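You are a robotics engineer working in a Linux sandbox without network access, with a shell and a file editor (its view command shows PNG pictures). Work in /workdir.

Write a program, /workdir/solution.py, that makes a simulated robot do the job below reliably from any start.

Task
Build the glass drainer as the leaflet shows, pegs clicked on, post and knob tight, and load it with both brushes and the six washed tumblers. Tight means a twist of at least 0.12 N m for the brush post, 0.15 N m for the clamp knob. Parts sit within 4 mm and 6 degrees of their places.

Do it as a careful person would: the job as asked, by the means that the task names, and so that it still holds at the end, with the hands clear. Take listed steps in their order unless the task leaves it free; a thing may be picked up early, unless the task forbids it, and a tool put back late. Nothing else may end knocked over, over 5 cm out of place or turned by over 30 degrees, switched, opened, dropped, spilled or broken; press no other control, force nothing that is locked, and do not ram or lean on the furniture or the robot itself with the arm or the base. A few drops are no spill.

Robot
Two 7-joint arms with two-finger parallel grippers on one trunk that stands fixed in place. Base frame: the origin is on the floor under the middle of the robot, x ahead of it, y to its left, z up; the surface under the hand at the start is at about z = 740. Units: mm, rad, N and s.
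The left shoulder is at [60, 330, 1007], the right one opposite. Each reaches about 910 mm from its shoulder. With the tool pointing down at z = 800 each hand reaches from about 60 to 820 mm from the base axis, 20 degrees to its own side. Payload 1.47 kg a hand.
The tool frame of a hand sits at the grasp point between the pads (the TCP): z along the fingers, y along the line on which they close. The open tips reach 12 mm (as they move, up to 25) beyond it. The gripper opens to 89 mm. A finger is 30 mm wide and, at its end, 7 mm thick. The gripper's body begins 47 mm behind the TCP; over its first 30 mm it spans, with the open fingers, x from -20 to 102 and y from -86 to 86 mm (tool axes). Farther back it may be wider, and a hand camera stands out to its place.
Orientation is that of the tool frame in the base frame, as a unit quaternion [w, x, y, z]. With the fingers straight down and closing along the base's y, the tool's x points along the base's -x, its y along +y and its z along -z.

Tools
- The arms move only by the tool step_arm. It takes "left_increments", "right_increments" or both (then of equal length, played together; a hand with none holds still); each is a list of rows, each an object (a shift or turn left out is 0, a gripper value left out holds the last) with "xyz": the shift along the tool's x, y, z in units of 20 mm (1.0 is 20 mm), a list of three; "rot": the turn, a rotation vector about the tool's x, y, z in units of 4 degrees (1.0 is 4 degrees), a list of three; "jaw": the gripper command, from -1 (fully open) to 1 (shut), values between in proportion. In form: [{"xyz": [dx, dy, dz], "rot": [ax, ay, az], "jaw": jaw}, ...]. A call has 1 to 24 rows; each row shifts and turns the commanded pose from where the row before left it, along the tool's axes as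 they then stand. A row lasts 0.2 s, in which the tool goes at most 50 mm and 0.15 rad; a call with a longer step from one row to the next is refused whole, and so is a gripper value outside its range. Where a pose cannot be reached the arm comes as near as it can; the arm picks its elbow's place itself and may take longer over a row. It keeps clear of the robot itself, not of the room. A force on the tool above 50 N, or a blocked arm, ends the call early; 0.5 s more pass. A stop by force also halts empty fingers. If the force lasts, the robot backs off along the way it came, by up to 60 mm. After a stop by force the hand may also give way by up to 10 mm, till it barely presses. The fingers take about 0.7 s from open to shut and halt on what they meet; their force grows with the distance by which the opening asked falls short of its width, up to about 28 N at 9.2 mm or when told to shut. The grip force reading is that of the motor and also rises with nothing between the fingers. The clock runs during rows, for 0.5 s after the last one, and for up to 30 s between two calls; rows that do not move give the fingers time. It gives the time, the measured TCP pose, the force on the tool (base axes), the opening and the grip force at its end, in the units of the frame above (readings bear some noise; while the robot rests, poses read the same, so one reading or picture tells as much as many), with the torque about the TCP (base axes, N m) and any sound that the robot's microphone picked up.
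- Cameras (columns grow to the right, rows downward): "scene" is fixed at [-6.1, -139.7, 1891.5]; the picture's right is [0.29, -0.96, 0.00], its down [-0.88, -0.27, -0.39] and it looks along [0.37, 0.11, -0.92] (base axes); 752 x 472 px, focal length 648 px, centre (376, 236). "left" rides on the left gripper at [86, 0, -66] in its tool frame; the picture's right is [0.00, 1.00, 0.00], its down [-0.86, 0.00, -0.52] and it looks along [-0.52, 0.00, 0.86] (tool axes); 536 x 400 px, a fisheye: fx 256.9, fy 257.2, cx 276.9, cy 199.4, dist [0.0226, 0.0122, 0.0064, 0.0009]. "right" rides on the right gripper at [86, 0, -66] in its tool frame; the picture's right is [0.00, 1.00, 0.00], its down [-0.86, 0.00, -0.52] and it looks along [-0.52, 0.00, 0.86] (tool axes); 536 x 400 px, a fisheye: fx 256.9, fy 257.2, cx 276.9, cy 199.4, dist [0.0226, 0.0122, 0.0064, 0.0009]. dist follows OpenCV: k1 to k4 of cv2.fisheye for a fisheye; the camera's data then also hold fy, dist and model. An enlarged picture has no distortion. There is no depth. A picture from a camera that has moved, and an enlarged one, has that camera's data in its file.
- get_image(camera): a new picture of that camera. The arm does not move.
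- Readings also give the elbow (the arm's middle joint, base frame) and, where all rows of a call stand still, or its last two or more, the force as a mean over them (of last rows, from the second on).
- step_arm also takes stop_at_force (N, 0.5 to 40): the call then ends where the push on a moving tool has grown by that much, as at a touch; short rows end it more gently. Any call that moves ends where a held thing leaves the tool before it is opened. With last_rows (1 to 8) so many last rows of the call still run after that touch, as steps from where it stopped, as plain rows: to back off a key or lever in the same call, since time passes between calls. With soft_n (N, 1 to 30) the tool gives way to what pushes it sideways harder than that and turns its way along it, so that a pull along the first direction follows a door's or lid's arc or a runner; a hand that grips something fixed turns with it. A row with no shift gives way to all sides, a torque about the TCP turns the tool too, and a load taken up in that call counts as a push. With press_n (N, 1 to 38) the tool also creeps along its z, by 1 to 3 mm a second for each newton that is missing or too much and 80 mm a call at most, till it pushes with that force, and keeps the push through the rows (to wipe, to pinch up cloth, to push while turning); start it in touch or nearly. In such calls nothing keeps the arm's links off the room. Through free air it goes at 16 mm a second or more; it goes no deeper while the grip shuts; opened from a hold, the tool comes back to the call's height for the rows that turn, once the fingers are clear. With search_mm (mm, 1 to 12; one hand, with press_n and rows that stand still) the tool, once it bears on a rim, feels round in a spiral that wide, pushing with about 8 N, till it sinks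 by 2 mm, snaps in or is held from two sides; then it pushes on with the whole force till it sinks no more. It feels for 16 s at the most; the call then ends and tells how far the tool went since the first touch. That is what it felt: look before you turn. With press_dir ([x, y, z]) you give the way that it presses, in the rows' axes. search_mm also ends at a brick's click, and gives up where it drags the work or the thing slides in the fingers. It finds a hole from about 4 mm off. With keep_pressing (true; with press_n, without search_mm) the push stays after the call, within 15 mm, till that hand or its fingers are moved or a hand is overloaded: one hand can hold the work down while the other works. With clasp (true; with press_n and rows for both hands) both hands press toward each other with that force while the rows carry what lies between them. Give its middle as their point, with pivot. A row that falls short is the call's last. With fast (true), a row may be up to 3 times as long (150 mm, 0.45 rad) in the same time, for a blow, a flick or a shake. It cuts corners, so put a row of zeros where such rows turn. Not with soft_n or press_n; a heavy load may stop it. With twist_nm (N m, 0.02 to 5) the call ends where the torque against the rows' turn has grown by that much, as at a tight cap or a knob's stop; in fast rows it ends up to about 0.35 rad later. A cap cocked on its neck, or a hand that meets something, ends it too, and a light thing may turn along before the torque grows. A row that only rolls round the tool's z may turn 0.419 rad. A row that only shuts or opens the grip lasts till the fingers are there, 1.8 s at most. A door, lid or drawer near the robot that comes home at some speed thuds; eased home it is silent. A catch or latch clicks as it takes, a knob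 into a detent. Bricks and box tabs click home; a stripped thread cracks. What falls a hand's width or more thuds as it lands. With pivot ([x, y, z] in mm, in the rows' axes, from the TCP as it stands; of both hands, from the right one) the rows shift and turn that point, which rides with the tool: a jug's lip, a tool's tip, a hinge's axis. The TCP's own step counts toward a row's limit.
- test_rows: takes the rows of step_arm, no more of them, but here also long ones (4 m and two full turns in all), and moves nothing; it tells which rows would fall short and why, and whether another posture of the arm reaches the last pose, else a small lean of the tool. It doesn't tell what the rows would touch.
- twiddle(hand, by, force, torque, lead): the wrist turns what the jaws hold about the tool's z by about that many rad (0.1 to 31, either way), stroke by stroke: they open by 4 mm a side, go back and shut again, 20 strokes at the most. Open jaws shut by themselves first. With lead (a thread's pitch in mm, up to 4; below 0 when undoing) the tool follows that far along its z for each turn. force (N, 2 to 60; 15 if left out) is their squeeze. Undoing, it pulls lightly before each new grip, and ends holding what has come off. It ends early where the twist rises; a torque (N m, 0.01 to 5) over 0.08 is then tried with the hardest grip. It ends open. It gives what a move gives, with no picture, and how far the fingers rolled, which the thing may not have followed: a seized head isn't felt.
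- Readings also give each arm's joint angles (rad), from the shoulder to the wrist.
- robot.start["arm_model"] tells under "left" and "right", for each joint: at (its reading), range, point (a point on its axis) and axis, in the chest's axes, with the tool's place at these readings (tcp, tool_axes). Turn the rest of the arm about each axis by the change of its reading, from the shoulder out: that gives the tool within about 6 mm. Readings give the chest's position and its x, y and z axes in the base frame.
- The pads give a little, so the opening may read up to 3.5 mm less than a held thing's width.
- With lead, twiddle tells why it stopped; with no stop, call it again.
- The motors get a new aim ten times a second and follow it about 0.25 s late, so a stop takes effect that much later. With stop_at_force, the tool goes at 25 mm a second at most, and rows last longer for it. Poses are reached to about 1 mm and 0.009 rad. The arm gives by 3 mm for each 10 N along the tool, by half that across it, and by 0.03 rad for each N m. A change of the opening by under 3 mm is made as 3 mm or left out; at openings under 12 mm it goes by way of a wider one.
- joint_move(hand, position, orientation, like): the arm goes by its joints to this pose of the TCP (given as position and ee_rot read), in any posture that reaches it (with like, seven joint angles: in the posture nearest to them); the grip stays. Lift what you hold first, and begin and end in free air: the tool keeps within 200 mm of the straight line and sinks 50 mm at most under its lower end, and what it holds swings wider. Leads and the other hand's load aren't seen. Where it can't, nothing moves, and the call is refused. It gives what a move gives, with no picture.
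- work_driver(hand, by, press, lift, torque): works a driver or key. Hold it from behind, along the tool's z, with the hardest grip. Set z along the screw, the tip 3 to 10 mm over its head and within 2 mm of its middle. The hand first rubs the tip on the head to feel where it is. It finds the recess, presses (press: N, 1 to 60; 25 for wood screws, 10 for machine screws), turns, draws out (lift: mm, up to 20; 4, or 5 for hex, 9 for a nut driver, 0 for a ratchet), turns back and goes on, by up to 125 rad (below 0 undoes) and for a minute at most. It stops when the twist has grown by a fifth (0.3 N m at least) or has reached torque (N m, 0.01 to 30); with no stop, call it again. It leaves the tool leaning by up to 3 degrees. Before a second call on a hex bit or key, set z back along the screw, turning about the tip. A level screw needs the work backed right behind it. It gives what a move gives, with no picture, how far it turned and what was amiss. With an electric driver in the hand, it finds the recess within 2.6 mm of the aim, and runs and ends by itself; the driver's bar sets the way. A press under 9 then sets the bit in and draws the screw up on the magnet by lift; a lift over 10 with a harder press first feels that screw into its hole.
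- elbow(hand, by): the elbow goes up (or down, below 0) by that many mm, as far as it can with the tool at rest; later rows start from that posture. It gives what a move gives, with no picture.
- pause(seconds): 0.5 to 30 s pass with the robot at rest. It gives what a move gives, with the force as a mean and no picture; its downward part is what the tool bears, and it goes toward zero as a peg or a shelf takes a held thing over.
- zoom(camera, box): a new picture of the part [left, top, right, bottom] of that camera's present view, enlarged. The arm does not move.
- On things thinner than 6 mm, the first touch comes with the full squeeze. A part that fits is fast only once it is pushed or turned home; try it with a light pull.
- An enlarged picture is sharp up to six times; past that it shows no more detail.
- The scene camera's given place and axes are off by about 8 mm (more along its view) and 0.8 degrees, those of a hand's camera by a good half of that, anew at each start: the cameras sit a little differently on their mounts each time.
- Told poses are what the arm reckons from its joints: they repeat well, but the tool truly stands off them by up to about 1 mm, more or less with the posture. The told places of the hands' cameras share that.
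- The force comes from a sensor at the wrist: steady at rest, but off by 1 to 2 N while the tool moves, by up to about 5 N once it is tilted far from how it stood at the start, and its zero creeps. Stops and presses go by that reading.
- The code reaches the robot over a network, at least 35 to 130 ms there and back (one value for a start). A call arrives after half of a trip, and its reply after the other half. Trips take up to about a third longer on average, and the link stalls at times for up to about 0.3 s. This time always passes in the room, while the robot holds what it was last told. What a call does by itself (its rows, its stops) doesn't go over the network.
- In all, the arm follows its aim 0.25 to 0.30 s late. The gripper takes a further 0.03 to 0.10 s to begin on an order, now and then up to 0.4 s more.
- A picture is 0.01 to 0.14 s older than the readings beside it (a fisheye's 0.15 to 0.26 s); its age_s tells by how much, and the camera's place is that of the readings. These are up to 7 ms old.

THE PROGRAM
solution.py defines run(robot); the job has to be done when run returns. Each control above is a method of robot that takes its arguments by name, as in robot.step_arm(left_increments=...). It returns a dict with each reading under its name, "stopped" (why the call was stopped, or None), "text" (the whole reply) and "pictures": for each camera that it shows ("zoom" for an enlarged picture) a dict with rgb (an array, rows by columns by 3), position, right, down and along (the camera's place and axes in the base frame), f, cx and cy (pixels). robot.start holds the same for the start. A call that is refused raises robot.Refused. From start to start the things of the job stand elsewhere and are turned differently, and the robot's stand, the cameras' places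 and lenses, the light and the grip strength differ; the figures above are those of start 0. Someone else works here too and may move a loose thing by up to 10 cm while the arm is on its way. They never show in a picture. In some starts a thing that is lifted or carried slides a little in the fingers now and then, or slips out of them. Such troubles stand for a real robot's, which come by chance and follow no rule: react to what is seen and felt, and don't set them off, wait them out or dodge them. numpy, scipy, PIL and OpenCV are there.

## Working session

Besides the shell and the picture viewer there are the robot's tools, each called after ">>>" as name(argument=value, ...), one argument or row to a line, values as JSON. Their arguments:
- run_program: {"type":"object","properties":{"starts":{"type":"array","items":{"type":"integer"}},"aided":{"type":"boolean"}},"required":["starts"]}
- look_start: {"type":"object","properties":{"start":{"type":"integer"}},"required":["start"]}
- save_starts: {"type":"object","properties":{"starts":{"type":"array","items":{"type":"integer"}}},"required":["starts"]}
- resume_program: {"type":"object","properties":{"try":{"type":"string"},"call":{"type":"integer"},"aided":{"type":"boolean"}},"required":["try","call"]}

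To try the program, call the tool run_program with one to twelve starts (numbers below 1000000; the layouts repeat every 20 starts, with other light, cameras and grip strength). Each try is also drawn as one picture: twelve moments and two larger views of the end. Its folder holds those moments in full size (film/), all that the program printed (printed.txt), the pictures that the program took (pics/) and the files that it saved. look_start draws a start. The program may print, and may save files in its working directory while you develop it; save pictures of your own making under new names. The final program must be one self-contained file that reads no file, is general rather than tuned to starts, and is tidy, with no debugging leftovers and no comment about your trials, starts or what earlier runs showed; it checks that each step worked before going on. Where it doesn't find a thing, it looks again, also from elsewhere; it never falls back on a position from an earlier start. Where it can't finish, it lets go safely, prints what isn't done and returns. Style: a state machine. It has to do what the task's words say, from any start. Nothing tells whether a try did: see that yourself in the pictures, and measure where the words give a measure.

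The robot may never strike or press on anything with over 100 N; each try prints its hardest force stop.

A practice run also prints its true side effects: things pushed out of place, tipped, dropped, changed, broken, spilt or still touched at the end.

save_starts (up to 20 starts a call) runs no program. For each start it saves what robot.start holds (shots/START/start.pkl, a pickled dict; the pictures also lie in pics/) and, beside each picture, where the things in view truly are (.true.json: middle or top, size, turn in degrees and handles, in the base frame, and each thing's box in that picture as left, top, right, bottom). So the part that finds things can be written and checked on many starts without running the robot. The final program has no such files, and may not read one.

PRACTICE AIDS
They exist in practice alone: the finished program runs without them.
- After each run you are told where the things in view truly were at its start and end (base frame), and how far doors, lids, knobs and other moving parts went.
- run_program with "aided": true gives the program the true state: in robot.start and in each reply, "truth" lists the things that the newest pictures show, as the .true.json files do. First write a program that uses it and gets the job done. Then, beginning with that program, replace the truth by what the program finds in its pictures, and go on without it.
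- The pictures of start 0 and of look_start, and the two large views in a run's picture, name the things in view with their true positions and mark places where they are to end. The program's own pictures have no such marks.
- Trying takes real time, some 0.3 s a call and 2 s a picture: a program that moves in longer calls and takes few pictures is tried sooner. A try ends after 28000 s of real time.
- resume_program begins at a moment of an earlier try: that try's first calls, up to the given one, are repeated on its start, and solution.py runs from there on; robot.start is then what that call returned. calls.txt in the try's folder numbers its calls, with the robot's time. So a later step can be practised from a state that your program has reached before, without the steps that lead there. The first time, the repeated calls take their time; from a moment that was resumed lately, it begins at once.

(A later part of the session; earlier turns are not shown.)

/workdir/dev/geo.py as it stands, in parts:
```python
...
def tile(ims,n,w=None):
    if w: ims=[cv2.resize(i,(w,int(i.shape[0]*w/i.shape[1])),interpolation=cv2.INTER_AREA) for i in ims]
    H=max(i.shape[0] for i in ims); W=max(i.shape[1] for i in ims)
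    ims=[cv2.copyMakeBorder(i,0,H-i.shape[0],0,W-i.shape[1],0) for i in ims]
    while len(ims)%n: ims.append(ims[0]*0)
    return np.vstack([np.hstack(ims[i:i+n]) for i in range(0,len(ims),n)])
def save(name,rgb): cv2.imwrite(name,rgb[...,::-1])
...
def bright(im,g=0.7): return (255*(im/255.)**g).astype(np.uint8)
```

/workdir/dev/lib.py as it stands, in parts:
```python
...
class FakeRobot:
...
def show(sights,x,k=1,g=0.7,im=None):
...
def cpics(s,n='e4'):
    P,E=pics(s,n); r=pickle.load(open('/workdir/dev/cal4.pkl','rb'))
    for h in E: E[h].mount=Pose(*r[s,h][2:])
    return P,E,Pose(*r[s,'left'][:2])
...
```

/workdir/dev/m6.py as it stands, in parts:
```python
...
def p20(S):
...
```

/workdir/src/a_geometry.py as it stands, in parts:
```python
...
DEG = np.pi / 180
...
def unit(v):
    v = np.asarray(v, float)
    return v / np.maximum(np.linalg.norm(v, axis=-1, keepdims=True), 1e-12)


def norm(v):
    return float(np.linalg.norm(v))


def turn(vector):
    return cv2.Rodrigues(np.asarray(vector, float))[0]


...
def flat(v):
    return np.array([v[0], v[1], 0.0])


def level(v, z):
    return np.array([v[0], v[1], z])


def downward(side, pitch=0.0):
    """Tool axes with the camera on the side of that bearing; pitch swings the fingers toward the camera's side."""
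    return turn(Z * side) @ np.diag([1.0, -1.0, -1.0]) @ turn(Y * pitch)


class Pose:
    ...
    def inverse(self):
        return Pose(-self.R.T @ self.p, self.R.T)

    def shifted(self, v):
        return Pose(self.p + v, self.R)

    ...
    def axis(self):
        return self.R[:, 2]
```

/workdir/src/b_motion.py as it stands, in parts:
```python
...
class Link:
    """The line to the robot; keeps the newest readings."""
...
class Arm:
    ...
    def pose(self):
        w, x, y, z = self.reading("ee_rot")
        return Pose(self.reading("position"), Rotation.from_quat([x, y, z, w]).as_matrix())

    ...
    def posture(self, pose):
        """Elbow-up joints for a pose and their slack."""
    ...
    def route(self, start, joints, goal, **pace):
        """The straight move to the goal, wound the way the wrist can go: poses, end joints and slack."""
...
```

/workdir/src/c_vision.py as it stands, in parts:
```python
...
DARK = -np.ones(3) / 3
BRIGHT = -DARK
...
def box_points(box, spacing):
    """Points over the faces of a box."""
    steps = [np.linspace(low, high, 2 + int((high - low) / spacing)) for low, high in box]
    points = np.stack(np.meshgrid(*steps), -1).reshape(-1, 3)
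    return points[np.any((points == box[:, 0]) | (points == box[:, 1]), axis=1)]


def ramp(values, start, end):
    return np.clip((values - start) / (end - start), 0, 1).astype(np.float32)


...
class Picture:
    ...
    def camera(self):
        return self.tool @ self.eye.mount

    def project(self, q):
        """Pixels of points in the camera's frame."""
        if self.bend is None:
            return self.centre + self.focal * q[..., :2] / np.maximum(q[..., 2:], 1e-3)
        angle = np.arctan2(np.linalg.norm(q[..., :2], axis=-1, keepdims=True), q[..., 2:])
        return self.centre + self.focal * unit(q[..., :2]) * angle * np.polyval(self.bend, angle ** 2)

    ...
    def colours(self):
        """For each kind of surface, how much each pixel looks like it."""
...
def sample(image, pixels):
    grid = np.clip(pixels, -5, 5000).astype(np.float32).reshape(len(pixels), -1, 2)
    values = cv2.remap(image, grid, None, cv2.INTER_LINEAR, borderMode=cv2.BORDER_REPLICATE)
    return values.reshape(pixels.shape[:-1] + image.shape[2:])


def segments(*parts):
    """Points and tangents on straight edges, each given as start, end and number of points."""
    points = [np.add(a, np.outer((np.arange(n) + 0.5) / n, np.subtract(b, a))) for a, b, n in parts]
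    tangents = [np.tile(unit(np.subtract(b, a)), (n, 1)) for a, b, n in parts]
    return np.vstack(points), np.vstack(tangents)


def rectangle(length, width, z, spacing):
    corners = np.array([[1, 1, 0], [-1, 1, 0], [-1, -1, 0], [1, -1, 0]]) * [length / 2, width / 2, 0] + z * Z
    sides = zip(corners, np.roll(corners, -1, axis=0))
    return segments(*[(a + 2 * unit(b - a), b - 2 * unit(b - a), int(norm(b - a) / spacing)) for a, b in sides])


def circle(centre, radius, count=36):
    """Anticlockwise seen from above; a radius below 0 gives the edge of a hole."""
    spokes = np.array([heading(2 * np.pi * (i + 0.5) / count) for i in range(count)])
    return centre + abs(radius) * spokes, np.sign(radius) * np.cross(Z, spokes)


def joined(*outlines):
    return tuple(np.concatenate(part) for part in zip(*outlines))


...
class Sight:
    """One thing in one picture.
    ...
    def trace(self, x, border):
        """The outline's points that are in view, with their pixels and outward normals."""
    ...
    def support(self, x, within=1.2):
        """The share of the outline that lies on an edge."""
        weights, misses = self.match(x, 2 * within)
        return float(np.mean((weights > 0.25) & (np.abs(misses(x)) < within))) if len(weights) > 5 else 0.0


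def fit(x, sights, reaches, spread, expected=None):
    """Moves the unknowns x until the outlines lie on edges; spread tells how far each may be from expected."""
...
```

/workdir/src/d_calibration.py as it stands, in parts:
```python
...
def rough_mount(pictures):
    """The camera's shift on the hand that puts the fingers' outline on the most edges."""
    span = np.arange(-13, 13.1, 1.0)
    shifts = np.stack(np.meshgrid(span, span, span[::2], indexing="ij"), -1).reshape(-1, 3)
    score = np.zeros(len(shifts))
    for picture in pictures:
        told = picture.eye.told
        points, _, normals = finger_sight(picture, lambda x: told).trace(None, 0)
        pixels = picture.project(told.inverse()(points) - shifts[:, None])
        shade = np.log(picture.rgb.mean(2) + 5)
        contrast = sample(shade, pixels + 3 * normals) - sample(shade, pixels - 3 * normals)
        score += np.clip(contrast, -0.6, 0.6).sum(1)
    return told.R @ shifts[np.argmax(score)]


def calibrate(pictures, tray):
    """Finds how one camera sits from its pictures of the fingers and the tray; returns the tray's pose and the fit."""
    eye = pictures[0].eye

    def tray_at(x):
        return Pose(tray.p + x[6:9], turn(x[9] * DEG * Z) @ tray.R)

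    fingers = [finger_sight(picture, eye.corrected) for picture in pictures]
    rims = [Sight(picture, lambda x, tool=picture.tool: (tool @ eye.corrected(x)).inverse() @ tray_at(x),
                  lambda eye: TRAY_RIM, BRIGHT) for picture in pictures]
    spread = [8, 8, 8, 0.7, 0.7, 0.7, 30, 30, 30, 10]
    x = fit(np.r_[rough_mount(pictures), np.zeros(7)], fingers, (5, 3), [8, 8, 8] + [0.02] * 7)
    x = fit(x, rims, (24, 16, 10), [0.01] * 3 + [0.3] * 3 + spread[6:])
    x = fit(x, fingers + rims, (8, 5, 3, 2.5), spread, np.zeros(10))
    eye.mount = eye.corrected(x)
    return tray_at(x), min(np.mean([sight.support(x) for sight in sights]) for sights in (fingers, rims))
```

```bash
cd /workdir; git init -q 2>/dev/null; python - <<'E'
import re
s=open('src/d_calibration.py').read()
s=s.replace("span = np.arange(-13, 13.1, 1.0)\n    shifts = np.stack(np.meshgrid(span, span, span[::2], indexing=\"ij\"), -1).reshape(-1, 3)","span = np.arange(-16, 16.1, 1.0)\n    shifts = np.stack(np.meshgrid(span, span, 1.25 * span[::2], indexing=\"ij\"), -1).reshape(-1, 3)")
s=s.replace("lambda eye: TRAY_RIM, BRIGHT","TRAY.shape.outline, BRIGHT")
open('src/f_calibration.py','w').write(s)
E
rm src/d_calibration.py
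cat > src/d_parts.py <<'E'


# --------------------------------------------------------------------------- shapes and parts

class Solid:
    """A solid of revolution about z, given by (radius, height) from the bottom up."""

    MARGIN = 80

    def __init__(self, *profile):
        self.profile = np.array(profile, float)
        self.radii, self.heights = self.profile.T + [[0], [1e-6]] * np.arange(len(profile))
        self.reach = np.hypot(self.radii.max(), np.abs(self.heights).max())
        self.length = self.heights[-1]

    def radius(self, height):
        return np.interp(height, self.heights, self.radii, left=0, right=0)

    @cached_property
    def distances(self):
        """Signed distances over radius and height, every half millimetre."""
        radius, height = np.meshgrid(np.arange(0, self.radii.max() + self.MARGIN, 0.5),
                                     np.arange(-self.MARGIN, self.length + self.MARGIN, 0.5), indexing="ij")
        inside = radius < self.radius(height)
        return (ndimage.distance_transform_edt(~inside) - ndimage.distance_transform_edt(inside)) / 2

    def distance(self, points):
        cells = np.hypot(points[..., 0], points[..., 1]), points[..., 2] + self.MARGIN
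        return self.distances[tuple(np.clip(2 * cell + 0.5, 0, size - 1).astype(int)
                                    for cell, size in zip(cells, self.distances.shape))]

    @cached_property
    def skin(self):
        heights = np.unique(np.r_[self.heights, np.arange(self.heights[0], self.length, 12.0)])
        return np.vstack([circle(height * Z, self.radius(height), 12)[0] for height in heights])

    def outline(self, eye):
        """The rims and flanks that graze the sight lines from the eye."""
        parts = []
        for radius, height in self.profile:
            points, tangents = circle(height * Z, radius, int(np.clip(2 * radius, 12, 40)))
            parts.append((points, tangents * np.sign(eye[2] - height)))
        out, away = unit(flat(eye)), max(norm(flat(eye)), 1e-6)
        for (r0, h0), (r1, h1) in zip(self.profile, self.profile[1:]):
            cosine = (r0 + (r1 - r0) * (eye[2] - h0) / (h1 - h0)) / away if h1 - h0 > 3 else 1
            for sense in (1, -1) if abs(cosine) < 1 else ():
                spoke = cosine * out + sense * np.sqrt(1 - cosine ** 2) * np.cross(Z, out)
                ends = [r0 * spoke + h0 * Z, r1 * spoke + h1 * Z][::sense]
                parts.append(segments((*ends, 1 + int((h1 - h0) / 4))))
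        points, tangents = joined(*parts)
        probes = points[:, None] + unit(points - eye)[:, None] * np.sinh(np.linspace(-5, 5, 90))[:, None] * 1.5
        buried = np.hypot(probes[..., 0], probes[..., 1]) < self.radius(probes[..., 2]) - 0.05
        return points[~buried.any(1)], tangents[~buried.any(1)]

    def lying(self, first, second):
        """How it rests on a level top when these two points of its profile bear."""
        (r0, h0), (r1, h1) = self.profile[[first, second]]
        dip = np.arctan2(r0 - r1, h1 - h0)
        return Pose((r0 * np.cos(dip) + h0 * np.sin(dip)) * Z, turn((np.pi / 2 + dip) * Y))


class Slab:
    """A box with its length along x; holes are given by x and radius."""

    def __init__(self, length, width, bottom, top, holes=()):
        self.middle = (bottom + top) / 2 * Z
        self.half = np.array([length, width, top - bottom]) / 2
        self.reach, self.length, self.holes = norm(self.middle + self.half), top, holes

    def distance(self, points):
        return box_distance(points, self.middle, self.half)

    @cached_property
    def skin(self):
        return box_points(np.c_[self.middle - self.half, self.middle + self.half], 12)

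    def outline(self, eye):
        """Seen from above: of each side the top edge, or the bottom edge where that side faces the eye."""
        points, tangents = rectangle(*2 * self.half[:2], self.length, 6)
        facing = ((eye - points) * np.cross(tangents, Z)).sum(1) > 0
        points[facing] -= 2 * self.half[2] * Z
        parts = [(points, tangents)]
        for x, radius in self.holes:
            centre = x * X + self.length * Z
            points, tangents = circle(centre, -radius, 24)
            near = (points - centre) @ unit(flat(eye - centre)) > 0.3 * radius
            parts.append((points[near], tangents[near]))
        return joined(*parts)


def box_distance(points, middle, half):
    beyond = np.abs(points - middle) - half
    return np.linalg.norm(np.maximum(beyond, 0), axis=-1) + np.minimum(beyond.max(-1), 0)


class TrayShape(Slab):
    """Its x points to the brush end."""

    FLOOR = 10.8
    STUDS = np.array([[-123.8 + 81.4 * i, side * 43.0, FLOOR] for side in (1, -1) for i in range(3)])
    RINGS = np.array([[124.7, side * 54.3, FLOOR] for side in (1, -1)])
    THREAD = np.array([124.7, 0, FLOOR])

    def distance(self, points):
        outer = super().distance(points)
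        hollow = box_distance(points, (self.FLOOR + 50) * Z, [self.half[0] - 8, self.half[1] - 8, 50])
        return np.maximum(outer, -hollow)

    def outline(self, eye):
        points, tangents = rectangle(*2 * self.half[:2], self.length, 9)
        far = ((eye - points) * np.cross(tangents, Z)).sum(1) < 0
        return points[far], tangents[far]


class Tent:
    """The leaflet: its bottom edge runs along y, and it leans back toward x."""

    WIDTH, DEPTH, RIDGE = 420.0, 195.0, np.array([145.0, 0, 260.0])
    reach, length = 370.0, 260.0

    def distance(self, points):
        front = points @ unit(np.cross(self.RIDGE, Y))
        back = (points - self.RIDGE) @ unit(np.cross(Y, self.RIDGE - self.DEPTH * X))
        return np.max([front, back, np.abs(points[..., 1]) - self.WIDTH / 2, points[..., 2] - self.RIDGE[2]], axis=0)

    def outline(self, eye):
        corner, rise = Y * self.WIDTH / 2, 0.5 * self.RIDGE
        return segments((corner + rise, corner, 10), (corner, -corner, 30), (-corner, rise - corner, 10))


class Kind:
    """A kind of thing: its shape, the colour to look for and at which heights, and the ways it can rest."""

    def __init__(self, name, shape, colour, tint, count=1, lying=None, painted=None):
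        self.name, self.shape, self.colour, self.tint, self.count = name, shape, colour, tint, count
        self.painted = painted or shape
        self.rests = [Pose()] + ([shape.lying(*lying)] if lying else [])


TUMBLER = Solid((29.4, 0), (23.6, 80.5), (22, 82))
HANDLE = ((4.4, 66), (10.7, 75), (10.7, 84), (15.4, 84), (15.4, 86.7), (8.7, 86.7), (8.7, 120), (7, 121.2))

TRAY = Kind("tray", TrayShape(339.6, 183.7, 0, 18), "white", BRIGHT)
LEAFLET = Kind("leaflet", Tent(), "white", BRIGHT)
BLOCK = Kind("block", Slab(175.5, 52, 0, 40), "orange", None)
PLATE = Kind("plate", Slab(147.5, 37.5, 0, 6.5, ((-54, 12), (54, 12))), "black", DARK)
PEG = Kind("peg", Solid((20.9, 0), (20.9, 3), (6.8, 14), (6.8, 54), (4.8, 57)), "black", DARK, 6, (1, 3))
CUP = Kind("cup", Solid((20.9, 0), (20.9, 22)), "orange", None, 2)
POST = Kind("post", Solid((13.8, 0), (13.8, 3), (10, 11), (10, 104.7), (3.9, 104.7), (3.9, 123.8)), "clear", None)
KNOB = Kind("knob", Solid((15, 0), (15.8, 1), (15.8, 16.2), (12.9, 18.6)), "black", DARK)
BRUSH = Kind("brush", Solid((10.4, 0), (10.4, 44.7), (2, 44.7), (2, 66), *HANDLE), "red", None, 2, painted=Solid(*HANDLE))
GREEN = Kind("green tumbler", TUMBLER, "green", None, 3)
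CLEAR = Kind("clear tumbler", TUMBLER, "clear", None, 3)
E
cat > dev/t1.py <<'E'
from m6 import *
import time
P=p20('011'); ims=[]
def tryfit(kind,pose,keys,free=[30,30,.01,.01,.01,10]):
    at=lambda x:Pose(pose.p+x[:3],turn(x[3:]*DEG)@pose.R)
    S=[Sight(P[k],lambda x,c=P[k].camera.inverse():c@at(x),kind.shape.outline,kind.tint) for k in keys]
    t=time.time(); x=fit(np.zeros(6),S,(20,12,6,4,3),free); print(kind.name,at(x).p,x[3:],[round(s.support(x,2),2) for s in S],round(time.time()-t,2))
    ims.extend(show(s,x) for s in S[:2])
up=lambda x,y,yaw=0,z=740:Pose([x,y,z],turn(Z*yaw*DEG))
f=[30,30,3,3,3,10]
tryfit(PEG,up(525.6,-252,21.9)@PEG.rests[1],['peg1','peg2','peg0','peg3'],f)
tryfit(KNOB,up(339,16),['knob0','knob1'],f)
tryfit(CUP,up(311,-101.7),['cup0','cup1'],f)
tryfit(BRUSH,up(241.7,-211.5),['brush1','brush2','brush0'],f)
tryfit(POST,up(331.7,-368.8,0,746),['post1','post2','post0'],f)
tryfit(PLATE,up(258.4,303,76.5,753.5),['plate1','plate2'],f)
tryfit(BLOCK,up(334.4,-308.9,87.4),['block0','block1'],f)
tryfit(GREEN,up(524.6,234.9),['green1','green3','green0','green2'],f)
tryfit(CLEAR,up(529,441.5),['clear1','clear3','clear0','clear2'],f)
save('../tmp/a.png',tile(ims,5,320))
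E
cd dev; python t1.py
```

```text
Traceback (most recent call last):
  File "/workdir/dev/t1.py", line 1, in <module>
    from m6 import *
  File "/workdir/dev/m6.py", line 1, in <module>
    from lib import *
  File "/workdir/dev/lib.py", line 2, in <module>
    for f in sorted(glob.glob('/workdir/src/*.py')): exec(compile(open(f).read(),f,'exec'))
                                                     ~~~~^^^^^^^^^^^^^^^^^^^^^^^^^^^^^^^^^^
  File "/workdir/src/d_parts.py", line 96, in <module>
    class TrayShape(Slab):
  File "/workdir/src/d_parts.py", line 100, in TrayShape
    STUDS = np.array([[-123.8 + 81.4 * i, side * 43.0, FLOOR] for side in (1, -1) for i in range(3)])
                                                       ^^^^^
NameError: name 'FLOOR' is not defined
```

View /workdir/tmp/a.png

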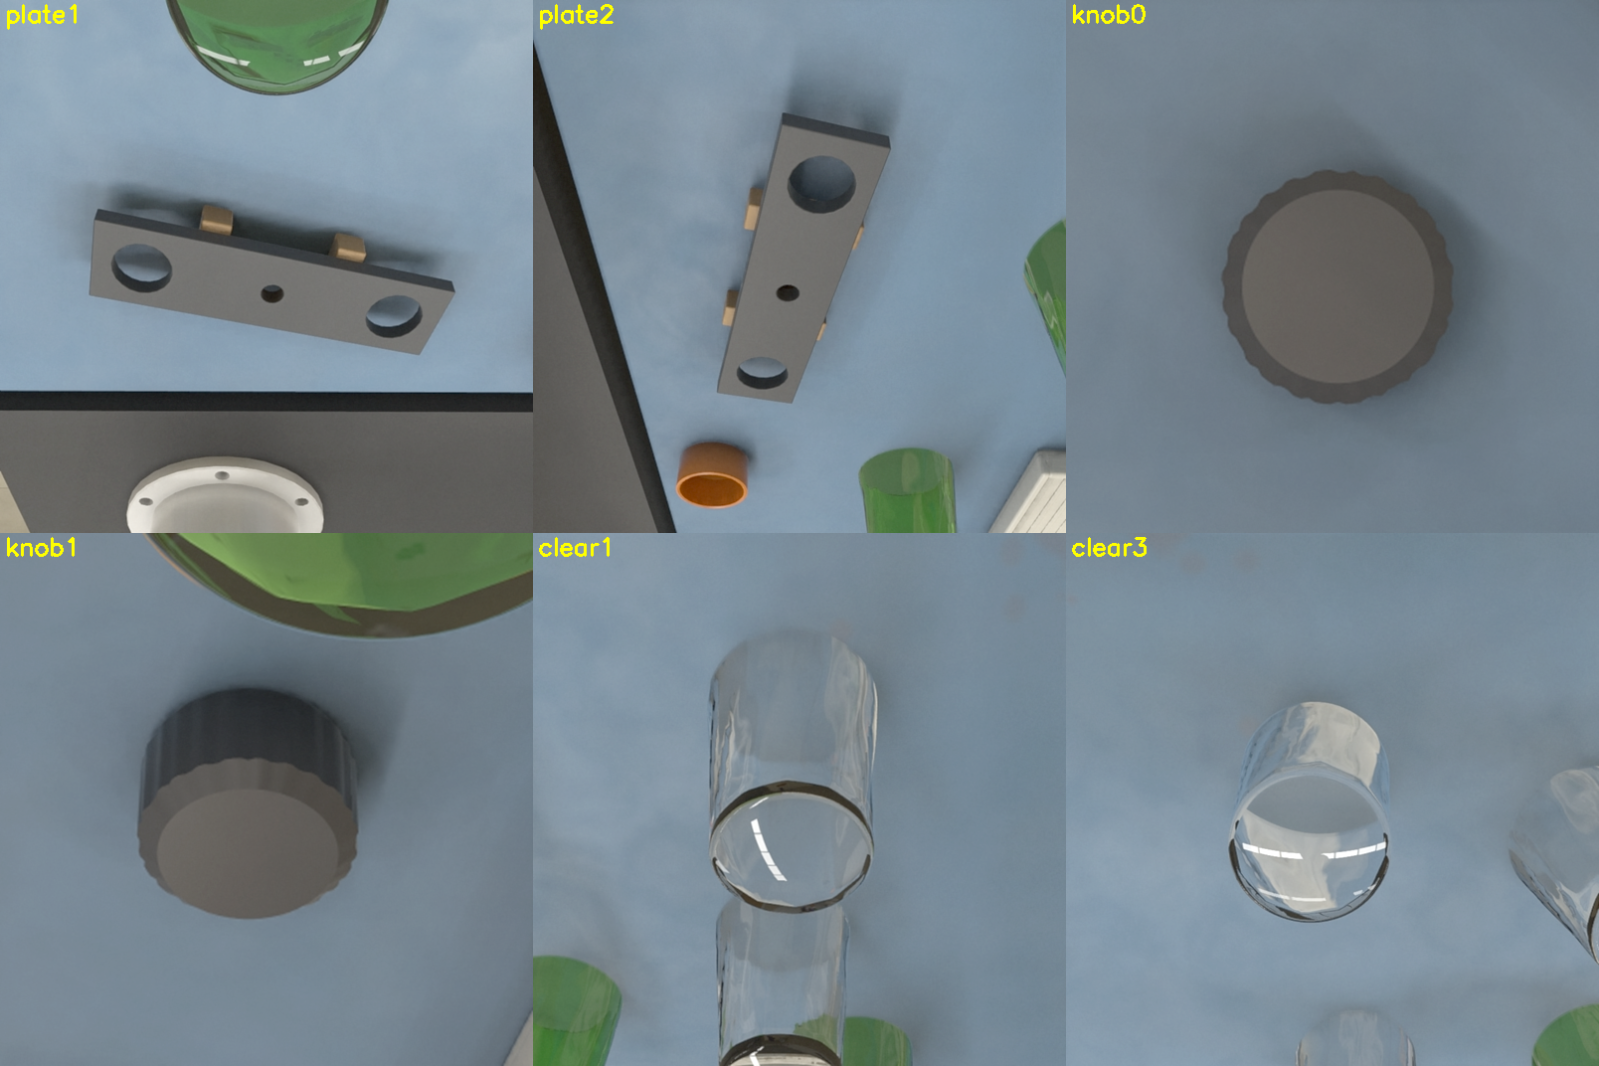

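```bash
cd /workdir; rm -f tmp/*.png; python - <<'E'
s=open('src/d_parts.py').read()
s=s.replace('''    FLOOR = 10.8
    STUDS = np.array([[-123.8 + 81.4 * i, side * 43.0, FLOOR] for side in (1, -1) for i in range(3)])
    RINGS = np.array([[124.7, side * 54.3, FLOOR] for side in (1, -1)])
    THREAD = np.array([124.7, 0, FLOOR])

''','').replace('self.FLOOR','FLOOR')
s=s.replace('''class Solid:''','''FLOOR = 10.8
STUDS = np.array([[-123.8 + 81.4 * i, side * 43.0, FLOOR] for side in (1, -1) for i in range(3)])
RINGS = np.array([[124.7, side * 54.3, FLOOR] for side in (1, -1)])
THREAD = np.array([124.7, 0, FLOOR])


class Solid:''')
open('src/d_parts.py','w').write(s)
E
cd dev; python t1.py
```

```text
peg [ 525.55 -252.01  760.65] [ 0.24 -0.61 -0.04] [0.95, 0.92, 0.95, 0.85] 0.14
knob [338.67  15.74 740.08] [-0.05  0.64 -0.01] [0.87, 0.84] 0.06
cup [ 310.98 -101.44  740.49] [ 0.68  0.47 -0.  ] [1.0, 0.89] 0.05
brush [ 241.86 -211.22  740.94] [-0.07  0.03  0.  ] [0.84, 0.88, 0.85] 0.17
post [ 331.45 -368.94  745.56] [-0.04  0.04  0.  ] [0.69, 0.67, 0.95] 0.12
plate [258.47 303.02 753.18] [0.33 1.53 0.03] [0.64, 0.7] 0.04
block [ 333.95 -308.9   739.88] [-0.13  0.63 -0.02] [0.96, 0.93] 0.04
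green tumbler [524.91 234.96 739.79] [ 0.07 -0.41 -0.  ] [0.89, 0.89, 0.97, 0.75] 0.14
clear tumbler [528.88 440.57 736.71] [-0.83  0.21 -0.  ] [0.75, 0.68, 0.71, 0.73] 0.14
```

View /workdir/tmp/a.png

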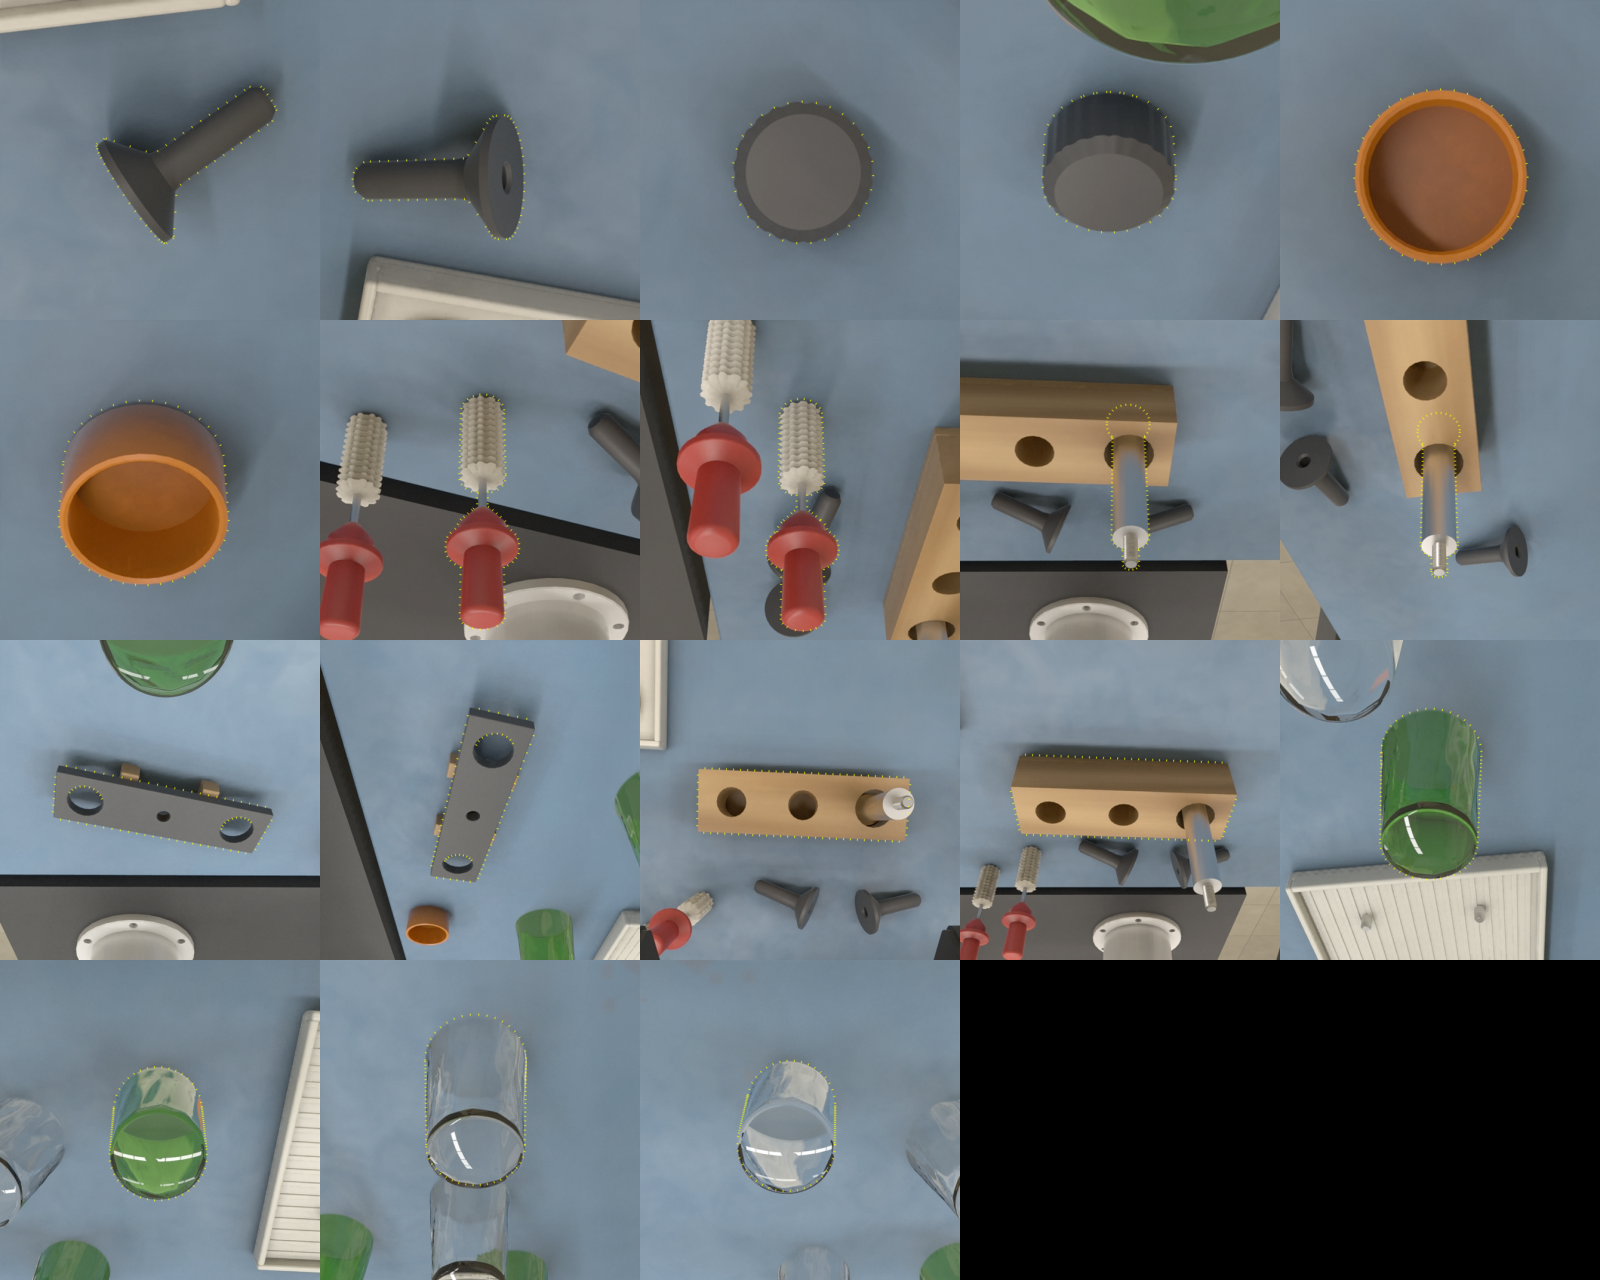

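```bash
cd /workdir; cat > src/e_finding.py <<'E'


# --------------------------------------------------------------------------- finding things

class Thing:
    def __init__(self, kind, pose, score=0.0):
        self.kind, self.pose, self.score = kind, pose, score

    @property
    def middle(self):
        return self.pose(self.kind.shape.length / 2 * Z)

    @property
    def upright(self):
        return self.pose.axis[2] > 0.9

    def distance(self, points):
        return self.kind.shape.distance((points - self.pose.p) @ self.pose.R)


def nudged(pose, x):
    return Pose(pose.p + x[:3], turn(x[3:6] * DEG) @ pose.R)


ON_TOP = (20, 20, 0.01, 0.01, 0.01, 15)


def fit_pose(kind, pose, pictures, error=6.0, freedom=ON_TOP):
    """Lays the outline on the pictures' edges from a pose that is off by up to error (mm); gives pose and support."""
    sights, scales = [], []
    for picture in pictures:
        sight = Sight(picture, lambda x, frame=picture.camera.inverse(): frame @ nudged(pose, x),
                      kind.shape.outline, kind.tint, picture.hidden)
        points = sight.trace(np.zeros(6), 4)[0]
        if len(points) > 10:
            sights.append(sight)
            scales.append(picture.focal[0] / np.linalg.norm(pose(points) - picture.camera.p, axis=1).min())
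    if not sights:
        return pose, 0.0
    x = fit(np.zeros(6), sights, np.geomspace(max(3.0, error * max(scales)), 2.0, 4), freedom)
    supports = [sight.support(x, max(1.2, 0.8 * scale)) for sight, scale in zip(sights, scales)]
    return nudged(pose, x), float(np.average(supports, weights=np.square(scales)))


class Chart:
    """A grid over the table on which the pictures vote for colours, level by level."""

    def __init__(self, pictures, table, low, high, step):
        self.pictures, self.table, self.step = pictures, table, step
        self.cells = np.stack(np.meshgrid(np.arange(low[0], high[0], step), np.arange(low[1], high[1], step), [table],
                                          indexing="ij"), -1)[:, :, 0]
        self.views, self.tallies = {}, {}

    def view(self, height):
        if height not in self.views:
            self.views[height] = []
            for picture in self.pictures:
                rays = self.cells + height * Z - picture.camera.p
                pixels = picture.project(rays @ picture.camera.R).astype(np.float32)
                nearness = 400 * rays[..., 2] / (rays ** 2).sum(-1)
                weight = picture.inside(pixels) * (1 - sample(picture.hidden, pixels)) * nearness ** 2
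                self.views[height].append((picture, pixels, weight.astype(np.float32)))
        return self.views[height]

    def votes(self, colour, height):
        if (colour, height) not in self.tallies:
            view = self.view(height)
            total = sum(weight * sample(picture.colours[colour], pixels) for picture, pixels, weight in view)
            self.tallies[colour, height] = total / (sum(weight for _, _, weight in view) + 0.01)
        return self.tallies[colour, height]

    def stencils(self, kind, rest, heights):
        """For each level: weights that count the colour inside the thing, and against it in a band around it."""
        span = self.step * np.arange(-(count := int((kind.shape.reach + 12) / self.step)), count + 1)
        points = np.stack(np.meshgrid(span, span, heights, indexing="ij"), -1)
        distance = kind.painted.distance((points - rest.p) @ rest.R)
        inside = ramp(distance, 1, -2) * (kind.colour in ("black", "green", "clear", "red") or 1)
        band = ramp(distance, 2, 5) * ramp(distance, 13, 9)
        return np.moveaxis(inside / inside.sum() - 0.7 * band / band.sum(), -1, 0)

    def candidates(self, kind, rest, count, yaws=None):
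        """The best places for a thing that rests in this way."""
        skin = rest(kind.painted.skin)
        low, high = skin[:, 2].min(), skin[:, 2].max()
        heights = sorted({5 * round((low + share * (high - low)) / 5) for share in (0.12, 0.37, 0.63, 0.88)})
        if yaws is None:
            round_about = isinstance(kind.shape, Solid) and rest.axis[2] > 0.99
            whole = np.pi if isinstance(kind.shape, Slab) else 2 * np.pi
            yaws = [0] if round_about else np.arange(0, whole, min(0.3, 12 / kind.shape.reach))
        rests = [Pose(R=turn(yaw * Z)) @ rest for yaw in yaws]
        scores = np.array([sum(cv2.filter2D(self.votes(kind.colour, height), -1, stencil, borderType=cv2.BORDER_CONSTANT)
                               for height, stencil in zip(heights, self.stencils(kind, pose, heights))) for pose in rests])
        best = scores.max(0)
        peaks = np.argwhere((best == ndimage.maximum_filter(best, int(28 / self.step) | 1)) & (best > 0.12))
        peaks = sorted(map(tuple, peaks), key=lambda cell: -best[cell])[:count]
        return [Thing(kind, rests[scores[:, i, j].argmax()].shifted(self.cells[i, j]), best[i, j]) for i, j in peaks]
E
cat > dev/t2.py <<'E'
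from lib import *
import time
def ortho(P,z=750,s=1.6,lo=(130,-700),hi=(980,700)):
    C=Chart(P,740,lo,hi,s); v=C.view(z-740)
    im=sum(w[...,None]**2*sample(p.rgb,px) for p,px,w in v)/(sum(w**2 for _,_,w in v)[...,None]+1e-4)
    im=bright(im[::-1,::-1].clip(0,255)).copy()
    return im,lambda p:(int((C.cells[-1,-1,1]-p[1])/s),int((C.cells[-1,-1,0]-p[0])/s))
if __name__=='__main__':
  for s in map(int,sys.argv[1:]):
    P,E,T=cpics(s); V=[P[k+h] for k in('sA_','sB_') for h in('left','right')]+[P[f'tz{i}_'+h] for i in (1,2) for h in('left','right')]
    t=time.time(); C=Chart(V,740,(130,-700),(980,700),4)
    for kind,rests in ((TRAY,[Pose()]),(BLOCK,[Pose()]),(PLATE,[Pose(13.5*Z)]),(PEG,PEG.rests),(KNOB,0),(CUP,0),(BRUSH,0),(GREEN,0),(CLEAR,0)):
        for rest in rests or kind.rests:
            c=C.candidates(kind,rest,kind.count+3); o=[]
            for th in c:
                pose,sup=fit_pose(kind,th.pose,V); o.append(f'({pose.p[0]:.0f},{pose.p[1]:.0f}) {th.score:.2f}/{sup:.2f}')
            print(kind.name,round(time.time()-t,1),' '.join(o))
E
cd dev; python t2.py 0 15
```

```text
tray 7.2 (489,-16) 0.53/0.91 (842,177) 0.32/0.17 (882,98) 0.32/0.11 (831,98) 0.32/0.10
block 10.9 (335,-308) 0.41/0.76 (204,162) 0.19/0.19 (238,136) 0.19/0.13 (325,-167) 0.18/0.18
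plate 12.8 (261,305) 0.70/0.57 (168,385) 0.64/0.52 (150,-380) 0.59/0.11 (151,357) 0.59/0.21
peg 14.4 (335,20) 0.59/0.29 (249,-302) 0.55/0.38 (367,-501) 0.55/0.33 (236,-382) 0.53/0.35 (150,446) 0.53/0.19 (539,-248) 0.51/0.32 (218,-35) 0.51/0.35 (158,-441) 0.47/0.38 (588,-470) 0.46/0.44
peg 18.7 (527,-252) 0.76/0.61 (579,-471) 0.72/0.71 (242,-315) 0.68/0.65 (378,-488) 0.68/0.68 (239,-366) 0.65/0.66 (233,-30) 0.58/0.59 (143,-147) 0.55/0.07 (176,-682) 0.54/0.31 (187,-696) 0.54/0.41
knob 19.4 (340,18) 0.84/0.80 (370,-499) 0.75/0.46 (224,-30) 0.70/0.46 (535,-243) 0.69/0.45
cup 20.2 (314,-99) 0.83/0.47 (212,146) 0.78/0.72 (325,-235) 0.38/0.39 (338,-362) 0.35/0.44 (318,-319) 0.34/0.38
brush 21.6 (242,-210) 0.74/0.86 (211,-158) 0.72/0.78
green tumbler 22.9 (527,237) 0.66/0.64 (332,130) 0.64/0.73 (392,306) 0.64/0.73 (726,108) 0.17/0.33 (718,79) 0.14/0.31
clear tumbler 23.4 (506,333) 0.70/0.66 (150,-673) 0.63/0.32 (530,445) 0.58/0.58 (150,670) 0.56/0.13 (387,427) 0.56/0.58 (151,475) 0.51/0.24
tray 5.7 (648,13) 0.53/0.93 (710,89) 0.28/0.40 (914,140) 0.27/0.00 (712,-67) 0.26/0.39
block 9.0 (506,-312) 0.57/0.95 (650,-493) 0.17/0.15 (643,-463) 0.17/0.17 (646,-476) 0.17/0.17
plate 10.6 (479,279) 0.74/0.34 (155,382) 0.63/0.17 (154,-380) 0.62/0.14 (138,240) 0.59/0.05
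peg 11.9 (495,108) 0.60/0.33 (412,-356) 0.56/0.40 (145,-442) 0.52/0.12 (148,442) 0.52/0.33 (682,-361) 0.51/0.44 (396,-194) 0.50/0.38 (927,-212) 0.50/0.96 (518,-81) 0.49/0.31 (492,341) 0.48/0.28
peg 15.5 (525,-79) 0.76/0.95 (684,-349) 0.75/0.86 (415,-339) 0.74/0.87 (786,-431) 0.70/0.97 (402,-179) 0.66/0.89 (145,452) 0.55/0.21 (487,300) 0.55/0.26 (490,353) 0.54/0.30 (914,-685) 0.53/0.37
knob 15.9 (496,104) 0.91/0.93 (418,-348) 0.74/0.46 (687,-364) 0.67/0.22 (516,-79) 0.65/0.46
cup 16.6 (680,-285) 0.88/0.64 (649,-492) 0.86/0.73 (510,-364) 0.48/0.45 (515,-281) 0.37/0.47 (516,-242) 0.37/0.45
brush 18.1 (575,-242) 0.78/0.92 (452,-9) 0.73/0.91
green tumbler 19.2 (704,242) 0.66/0.69 (624,338) 0.59/0.36 (608,242) 0.56/0.75 (646,-488) 0.12/0.32 (668,-284) 0.12/0.23
clear tumbler 19.8 (727,337) 0.63/0.33 (371,-683) 0.56/0.29 (149,672) 0.55/0.01 (155,-676) 0.54/0.06 (571,459) 0.54/0.72 (722,481) 0.52/0.35
```

```bash
cd /workdir; rm -f tmp/*.png; python - <<'E'
s=open('src/e_finding.py').read()
a=s.index("    def stencils(")
s=s[:a]+'''    def stencils(self, kind, rest, skin):
        """For some levels: weights that count the colour inside the thing, and against it in a band around it."""
        low, high = skin[:, 2].min(), skin[:, 2].max()
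        shares = (0.12, 0.37, 0.63, 0.88) if isinstance(kind.shape, Solid) else (0.3, 0.9)
        heights = sorted({5 * int((low + share * (high - low)) / 5 + 0.5) for share in shares})
        count = int((np.hypot(*skin.T[:2]).max() + 14) / self.step)
        span = self.step * np.arange(-count, count + 1)
        points = np.stack(np.meshgrid(span, span, heights, indexing="ij"), -1)
        distance = kind.painted.distance((points - rest.p) @ rest.R)
        inside, band = ramp(distance, 1, -2), ramp(distance, 2, 5) * ramp(distance, 13, 9)
        return dict(zip(heights, np.moveaxis(inside / inside.sum() - 0.7 * band / band.sum(), -1, 0)))

    def candidates(self, kind, rest, count, allowed=True):
        """The best places for a thing that rests in this way."""
        skin = rest(kind.painted.skin)
        stencils = self.stencils(kind, rest, skin)
        whole = np.pi if isinstance(kind.shape, Slab) else 2 * np.pi * (rest.axis[2] < 0.99)
        yaws = np.linspace(0, whole, 1 + int(whole * np.hypot(*skin.T[:2]).max() / 12), endpoint=False)
        scores = np.zeros((len(yaws),) + self.cells.shape[:2], np.float32)
        for height, stencil in stencils.items():
            for score, yaw in zip(scores, yaws):
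                turned = cv2.getRotationMatrix2D((len(stencil) // 2,) * 2, yaw / DEG, 1)
                score += cv2.filter2D(self.votes(kind.colour, height), -1, cv2.warpAffine(stencil, turned, stencil.shape),
                                      borderType=cv2.BORDER_CONSTANT)
        best = scores.max(0) * allowed
        peaks = np.argwhere((best == ndimage.maximum_filter(best, int(28 / self.step) | 1)) & (best > 0.15))
        return [Thing(kind, Pose(self.cells[i, j], turn(yaws[scores[:, i, j].argmax()] * Z)) @ rest, best[i, j])
                for i, j in sorted(peaks, key=lambda cell: -best[tuple(cell)])[:count]]

    def table_top(self):
        """The cells within the outline of the table."""
        labels, _ = ndimage.label(ndimage.binary_opening(self.votes("table", 0) > 0.6, iterations=2))
        cells = np.argwhere(labels == 1 + np.bincount(labels.ravel())[1:].argmax())
        return cv2.fillConvexPoly(np.zeros(labels.shape, np.uint8), cv2.convexHull(cells[:, ::-1]), 1) > 0
'''
open('src/e_finding.py','w').write(s)
E
cat > dev/t2.py <<'E'
from lib import *
import time
def ortho(P,z=750,s=1.6,lo=(130,-700),hi=(980,700)):
    C=Chart(P,740,lo,hi,s); v=C.view(z-740)
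    im=sum(w[...,None]**2*sample(p.rgb,px) for p,px,w in v)/(sum(w**2 for _,_,w in v)[...,None]+1e-4)
    im=bright(im[::-1,::-1].clip(0,255)).copy()
    return im,lambda p:(int((C.cells[-1,-1,1]-p[1])/s),int((C.cells[-1,-1,0]-p[0])/s))
def over(p,things,k=1.5):
    S=[Sight(p,lambda x,t=t:p.camera.inverse()@t.pose,t.kind.shape.outline,None) for t in things]
    im=bright(cv2.resize(getattr(p,'raw',p.rgb),None,fx=k,fy=k,interpolation=cv2.INTER_CUBIC).clip(0,255))
    for s in S:
        for u in (s.trace(None,0)[1]+0.5)*k-0.5: cv2.circle(im,tuple((u*8).astype(int)),4,(255,255,0),-1,cv2.LINE_AA,3)
    return im
if __name__=='__main__':
  for s in map(int,sys.argv[1:]):
    P,E,T=cpics(s); V=[P[k+h] for k in('sA_','sB_') for h in('left','right')]+[P[f'tz{i}_'+h] for i in (1,2) for h in('left','right')]
    t=time.time(); C=Chart(V,740,(130,-700),(980,700),4); top=C.table_top(); A=[]; print(T.p)
    for kind,rests in ((TRAY,[Pose()]),(BLOCK,[Pose()]),(PLATE,[Pose(13.5*Z)]),(PEG,PEG.rests[1:]),(KNOB,0),(CUP,0),(BRUSH,0),(GREEN,0),(CLEAR,0)):
        for rest in rests or kind.rests:
            c=C.candidates(kind,rest,kind.count+2,top); o=[]
            for th in c:
                pose,sup=fit_pose(kind,th.pose,V); o.append(f'({pose.p[0]:.0f},{pose.p[1]:.0f}) {th.score:.2f}/{sup:.2f}'); th.pose=pose
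            A+=c[:kind.count]
            print(kind.name,round(time.time()-t,1),' '.join(o))
    save('../tmp/a.png',tile([over(p,A) for p in V[:4]],2))
E
cd dev; python t2.py 15
```

```text
[647.86  13.42 741.19]
tray 3.5 (648,13) 0.42/0.92 (721,89) 0.25/0.43 (914,136) 0.23/0.00
block 5.0 (506,-312) 0.57/0.98 (646,-478) 0.17/0.12 (644,-466) 0.17/0.12
plate 6.4 (479,279) 0.74/0.34 (498,-693) 0.50/0.08 (498,-690) 0.50/0.08
peg 10.1 (525,-79) 0.77/0.95 (415,-339) 0.71/0.88 (684,-349) 0.71/0.85 (786,-431) 0.66/0.97 (402,-179) 0.62/0.89 (493,297) 0.54/0.25 (500,321) 0.52/0.24 (499,112) 0.52/0.19
knob 10.6 (496,104) 0.91/0.93 (418,-348) 0.74/0.46 (687,-364) 0.67/0.22
cup 11.1 (680,-285) 0.88/0.64 (649,-492) 0.86/0.73 (510,-364) 0.48/0.45 (515,-281) 0.37/0.47
brush 12.4 (575,-242) 0.78/0.92 (452,-9) 0.73/0.91
green tumbler 13.6 (704,242) 0.66/0.69 (624,338) 0.59/0.36 (608,242) 0.56/0.75
clear tumbler 14.0 (727,337) 0.63/0.33 (571,459) 0.54/0.72 (380,-683) 0.53/0.33 (722,481) 0.52/0.35 (422,676) 0.40/0.14
```

View /workdir/tmp/a.png

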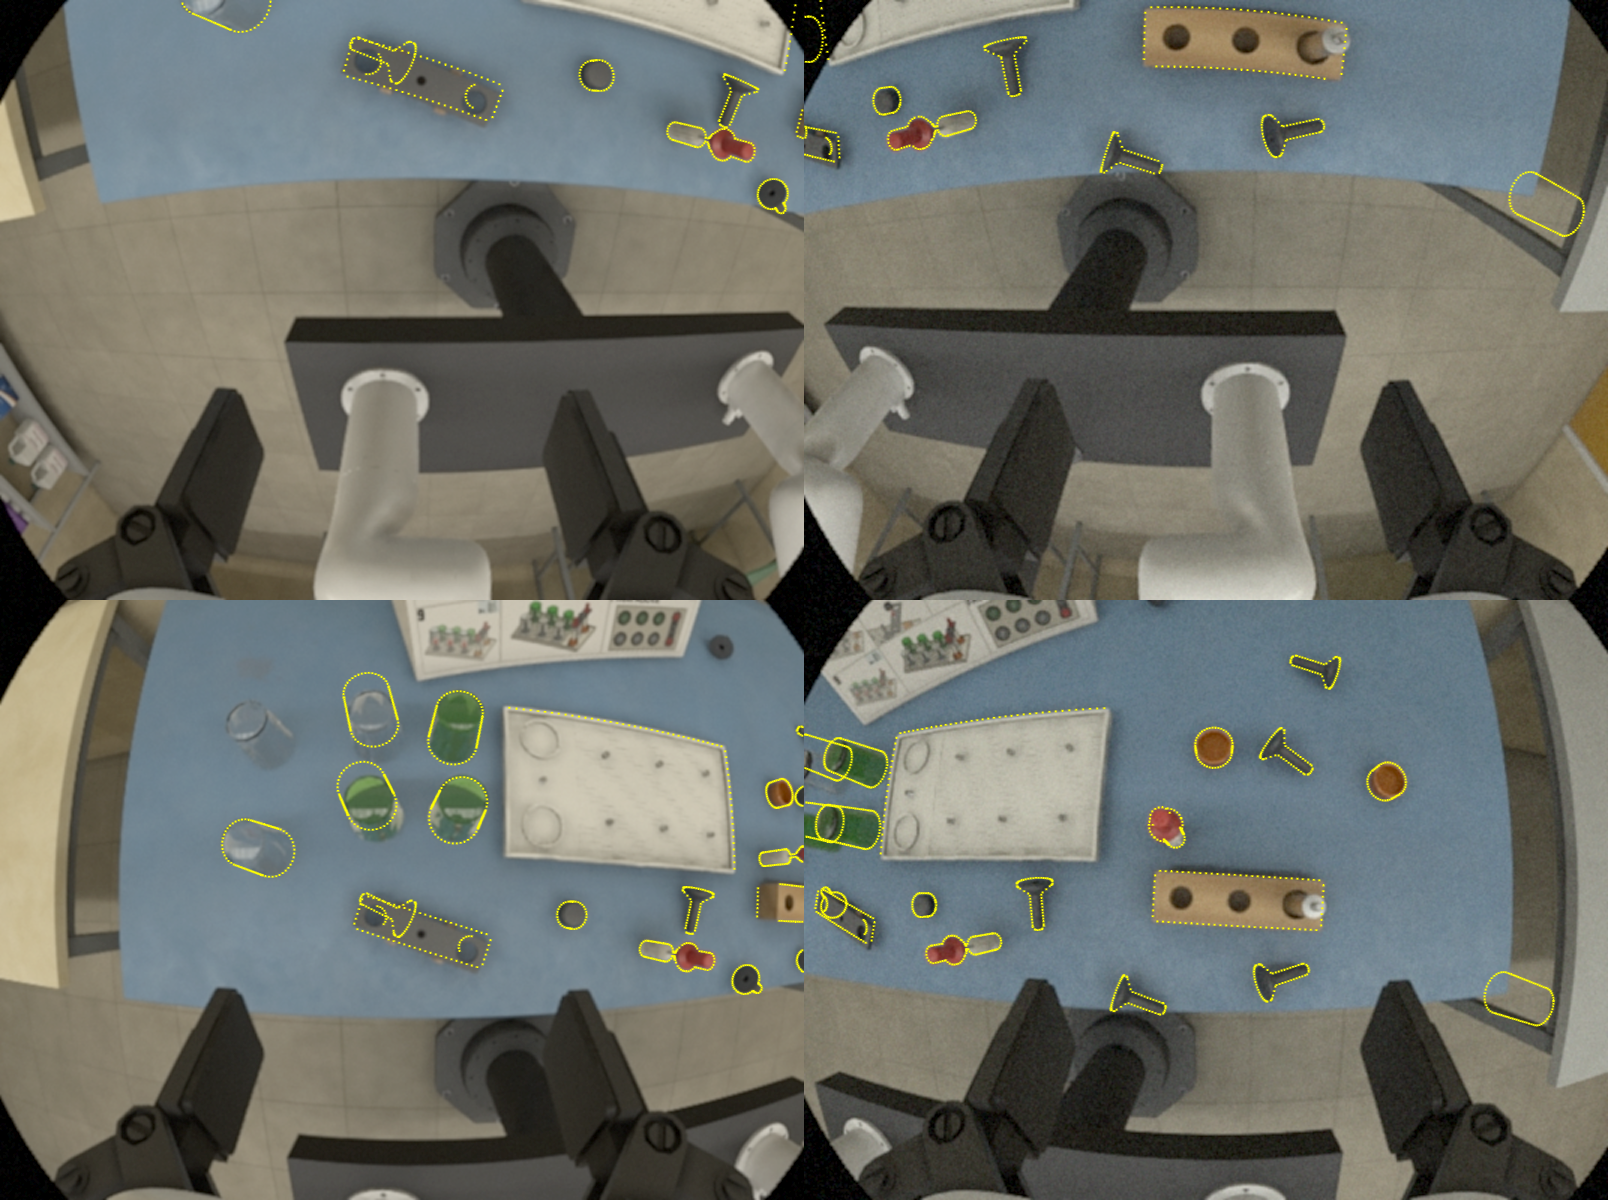

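```bash
cd /workdir/dev; rm -f ../tmp/*.png; cat > t3.py <<'E'
from lib import *
import copy
P,E,T=cpics(0); link=Link(FakeRobot(0)); arms={h:Arm(link,h) for h in E}
def cover(specs):
    V=[]
    for h,a in arms.items():
        q=None; prev=None
        for x,y,z,side,pitch in specs:
            g=Pose([x,y*a.side,z],downward(side*DEG*a.side,pitch*DEG)); p=copy.copy(P['sA_'+h]); p.tool=g; V.append(p)
            if q is None: q,sl=a.posture(g)
            else: ps,q,sl=a.route(prev,q,g)
            prev=g
            if h=='left': print(q,round(sl,2))
    C=Chart(V,740,(130,-700),(980,700),4); ims=[]
    for hgt in (0,80):
        v=C.view(hgt); W=sum(w for _,_,w in v); n=W**2/(sum(w**2 for _,_,w in v)+1e-6)
        D=sum(w[...,None]*unit(C.cells-p.camera.p) for p,_,w in v)/(W[...,None]+1e-6); sp=np.sqrt(np.maximum(1-(D**2).sum(-1),0))
        ims+=[cv2.applyColorMap((np.clip(m,0,1)*255).astype(np.uint8),cv2.COLORMAP_JET)[::-1,::-1,::-1] for m in (W/3,n/5,sp/0.6)]
    return ims
ims=cover([(340,300,1080,0,15),(480,220,1080,0,35),(700,380,1070,20,30),(480,500,1060,80,20)])
save('../tmp/a.png',tile(ims,3))
E
python t3.py
```

```text
[ 0.12 -0.91  0.01  2.5  -0.03  1.29  0.13] 0.66
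[ 0.08 -0.59  0.21  2.48 -0.08  0.65  0.34] 0.65
[-0.15  0.19  0.12  1.7  -0.26  0.76  0.46] 0.71
[-0.26 -0.22  0.02  2.07 -0.34  1.17  1.27] 1.09
```

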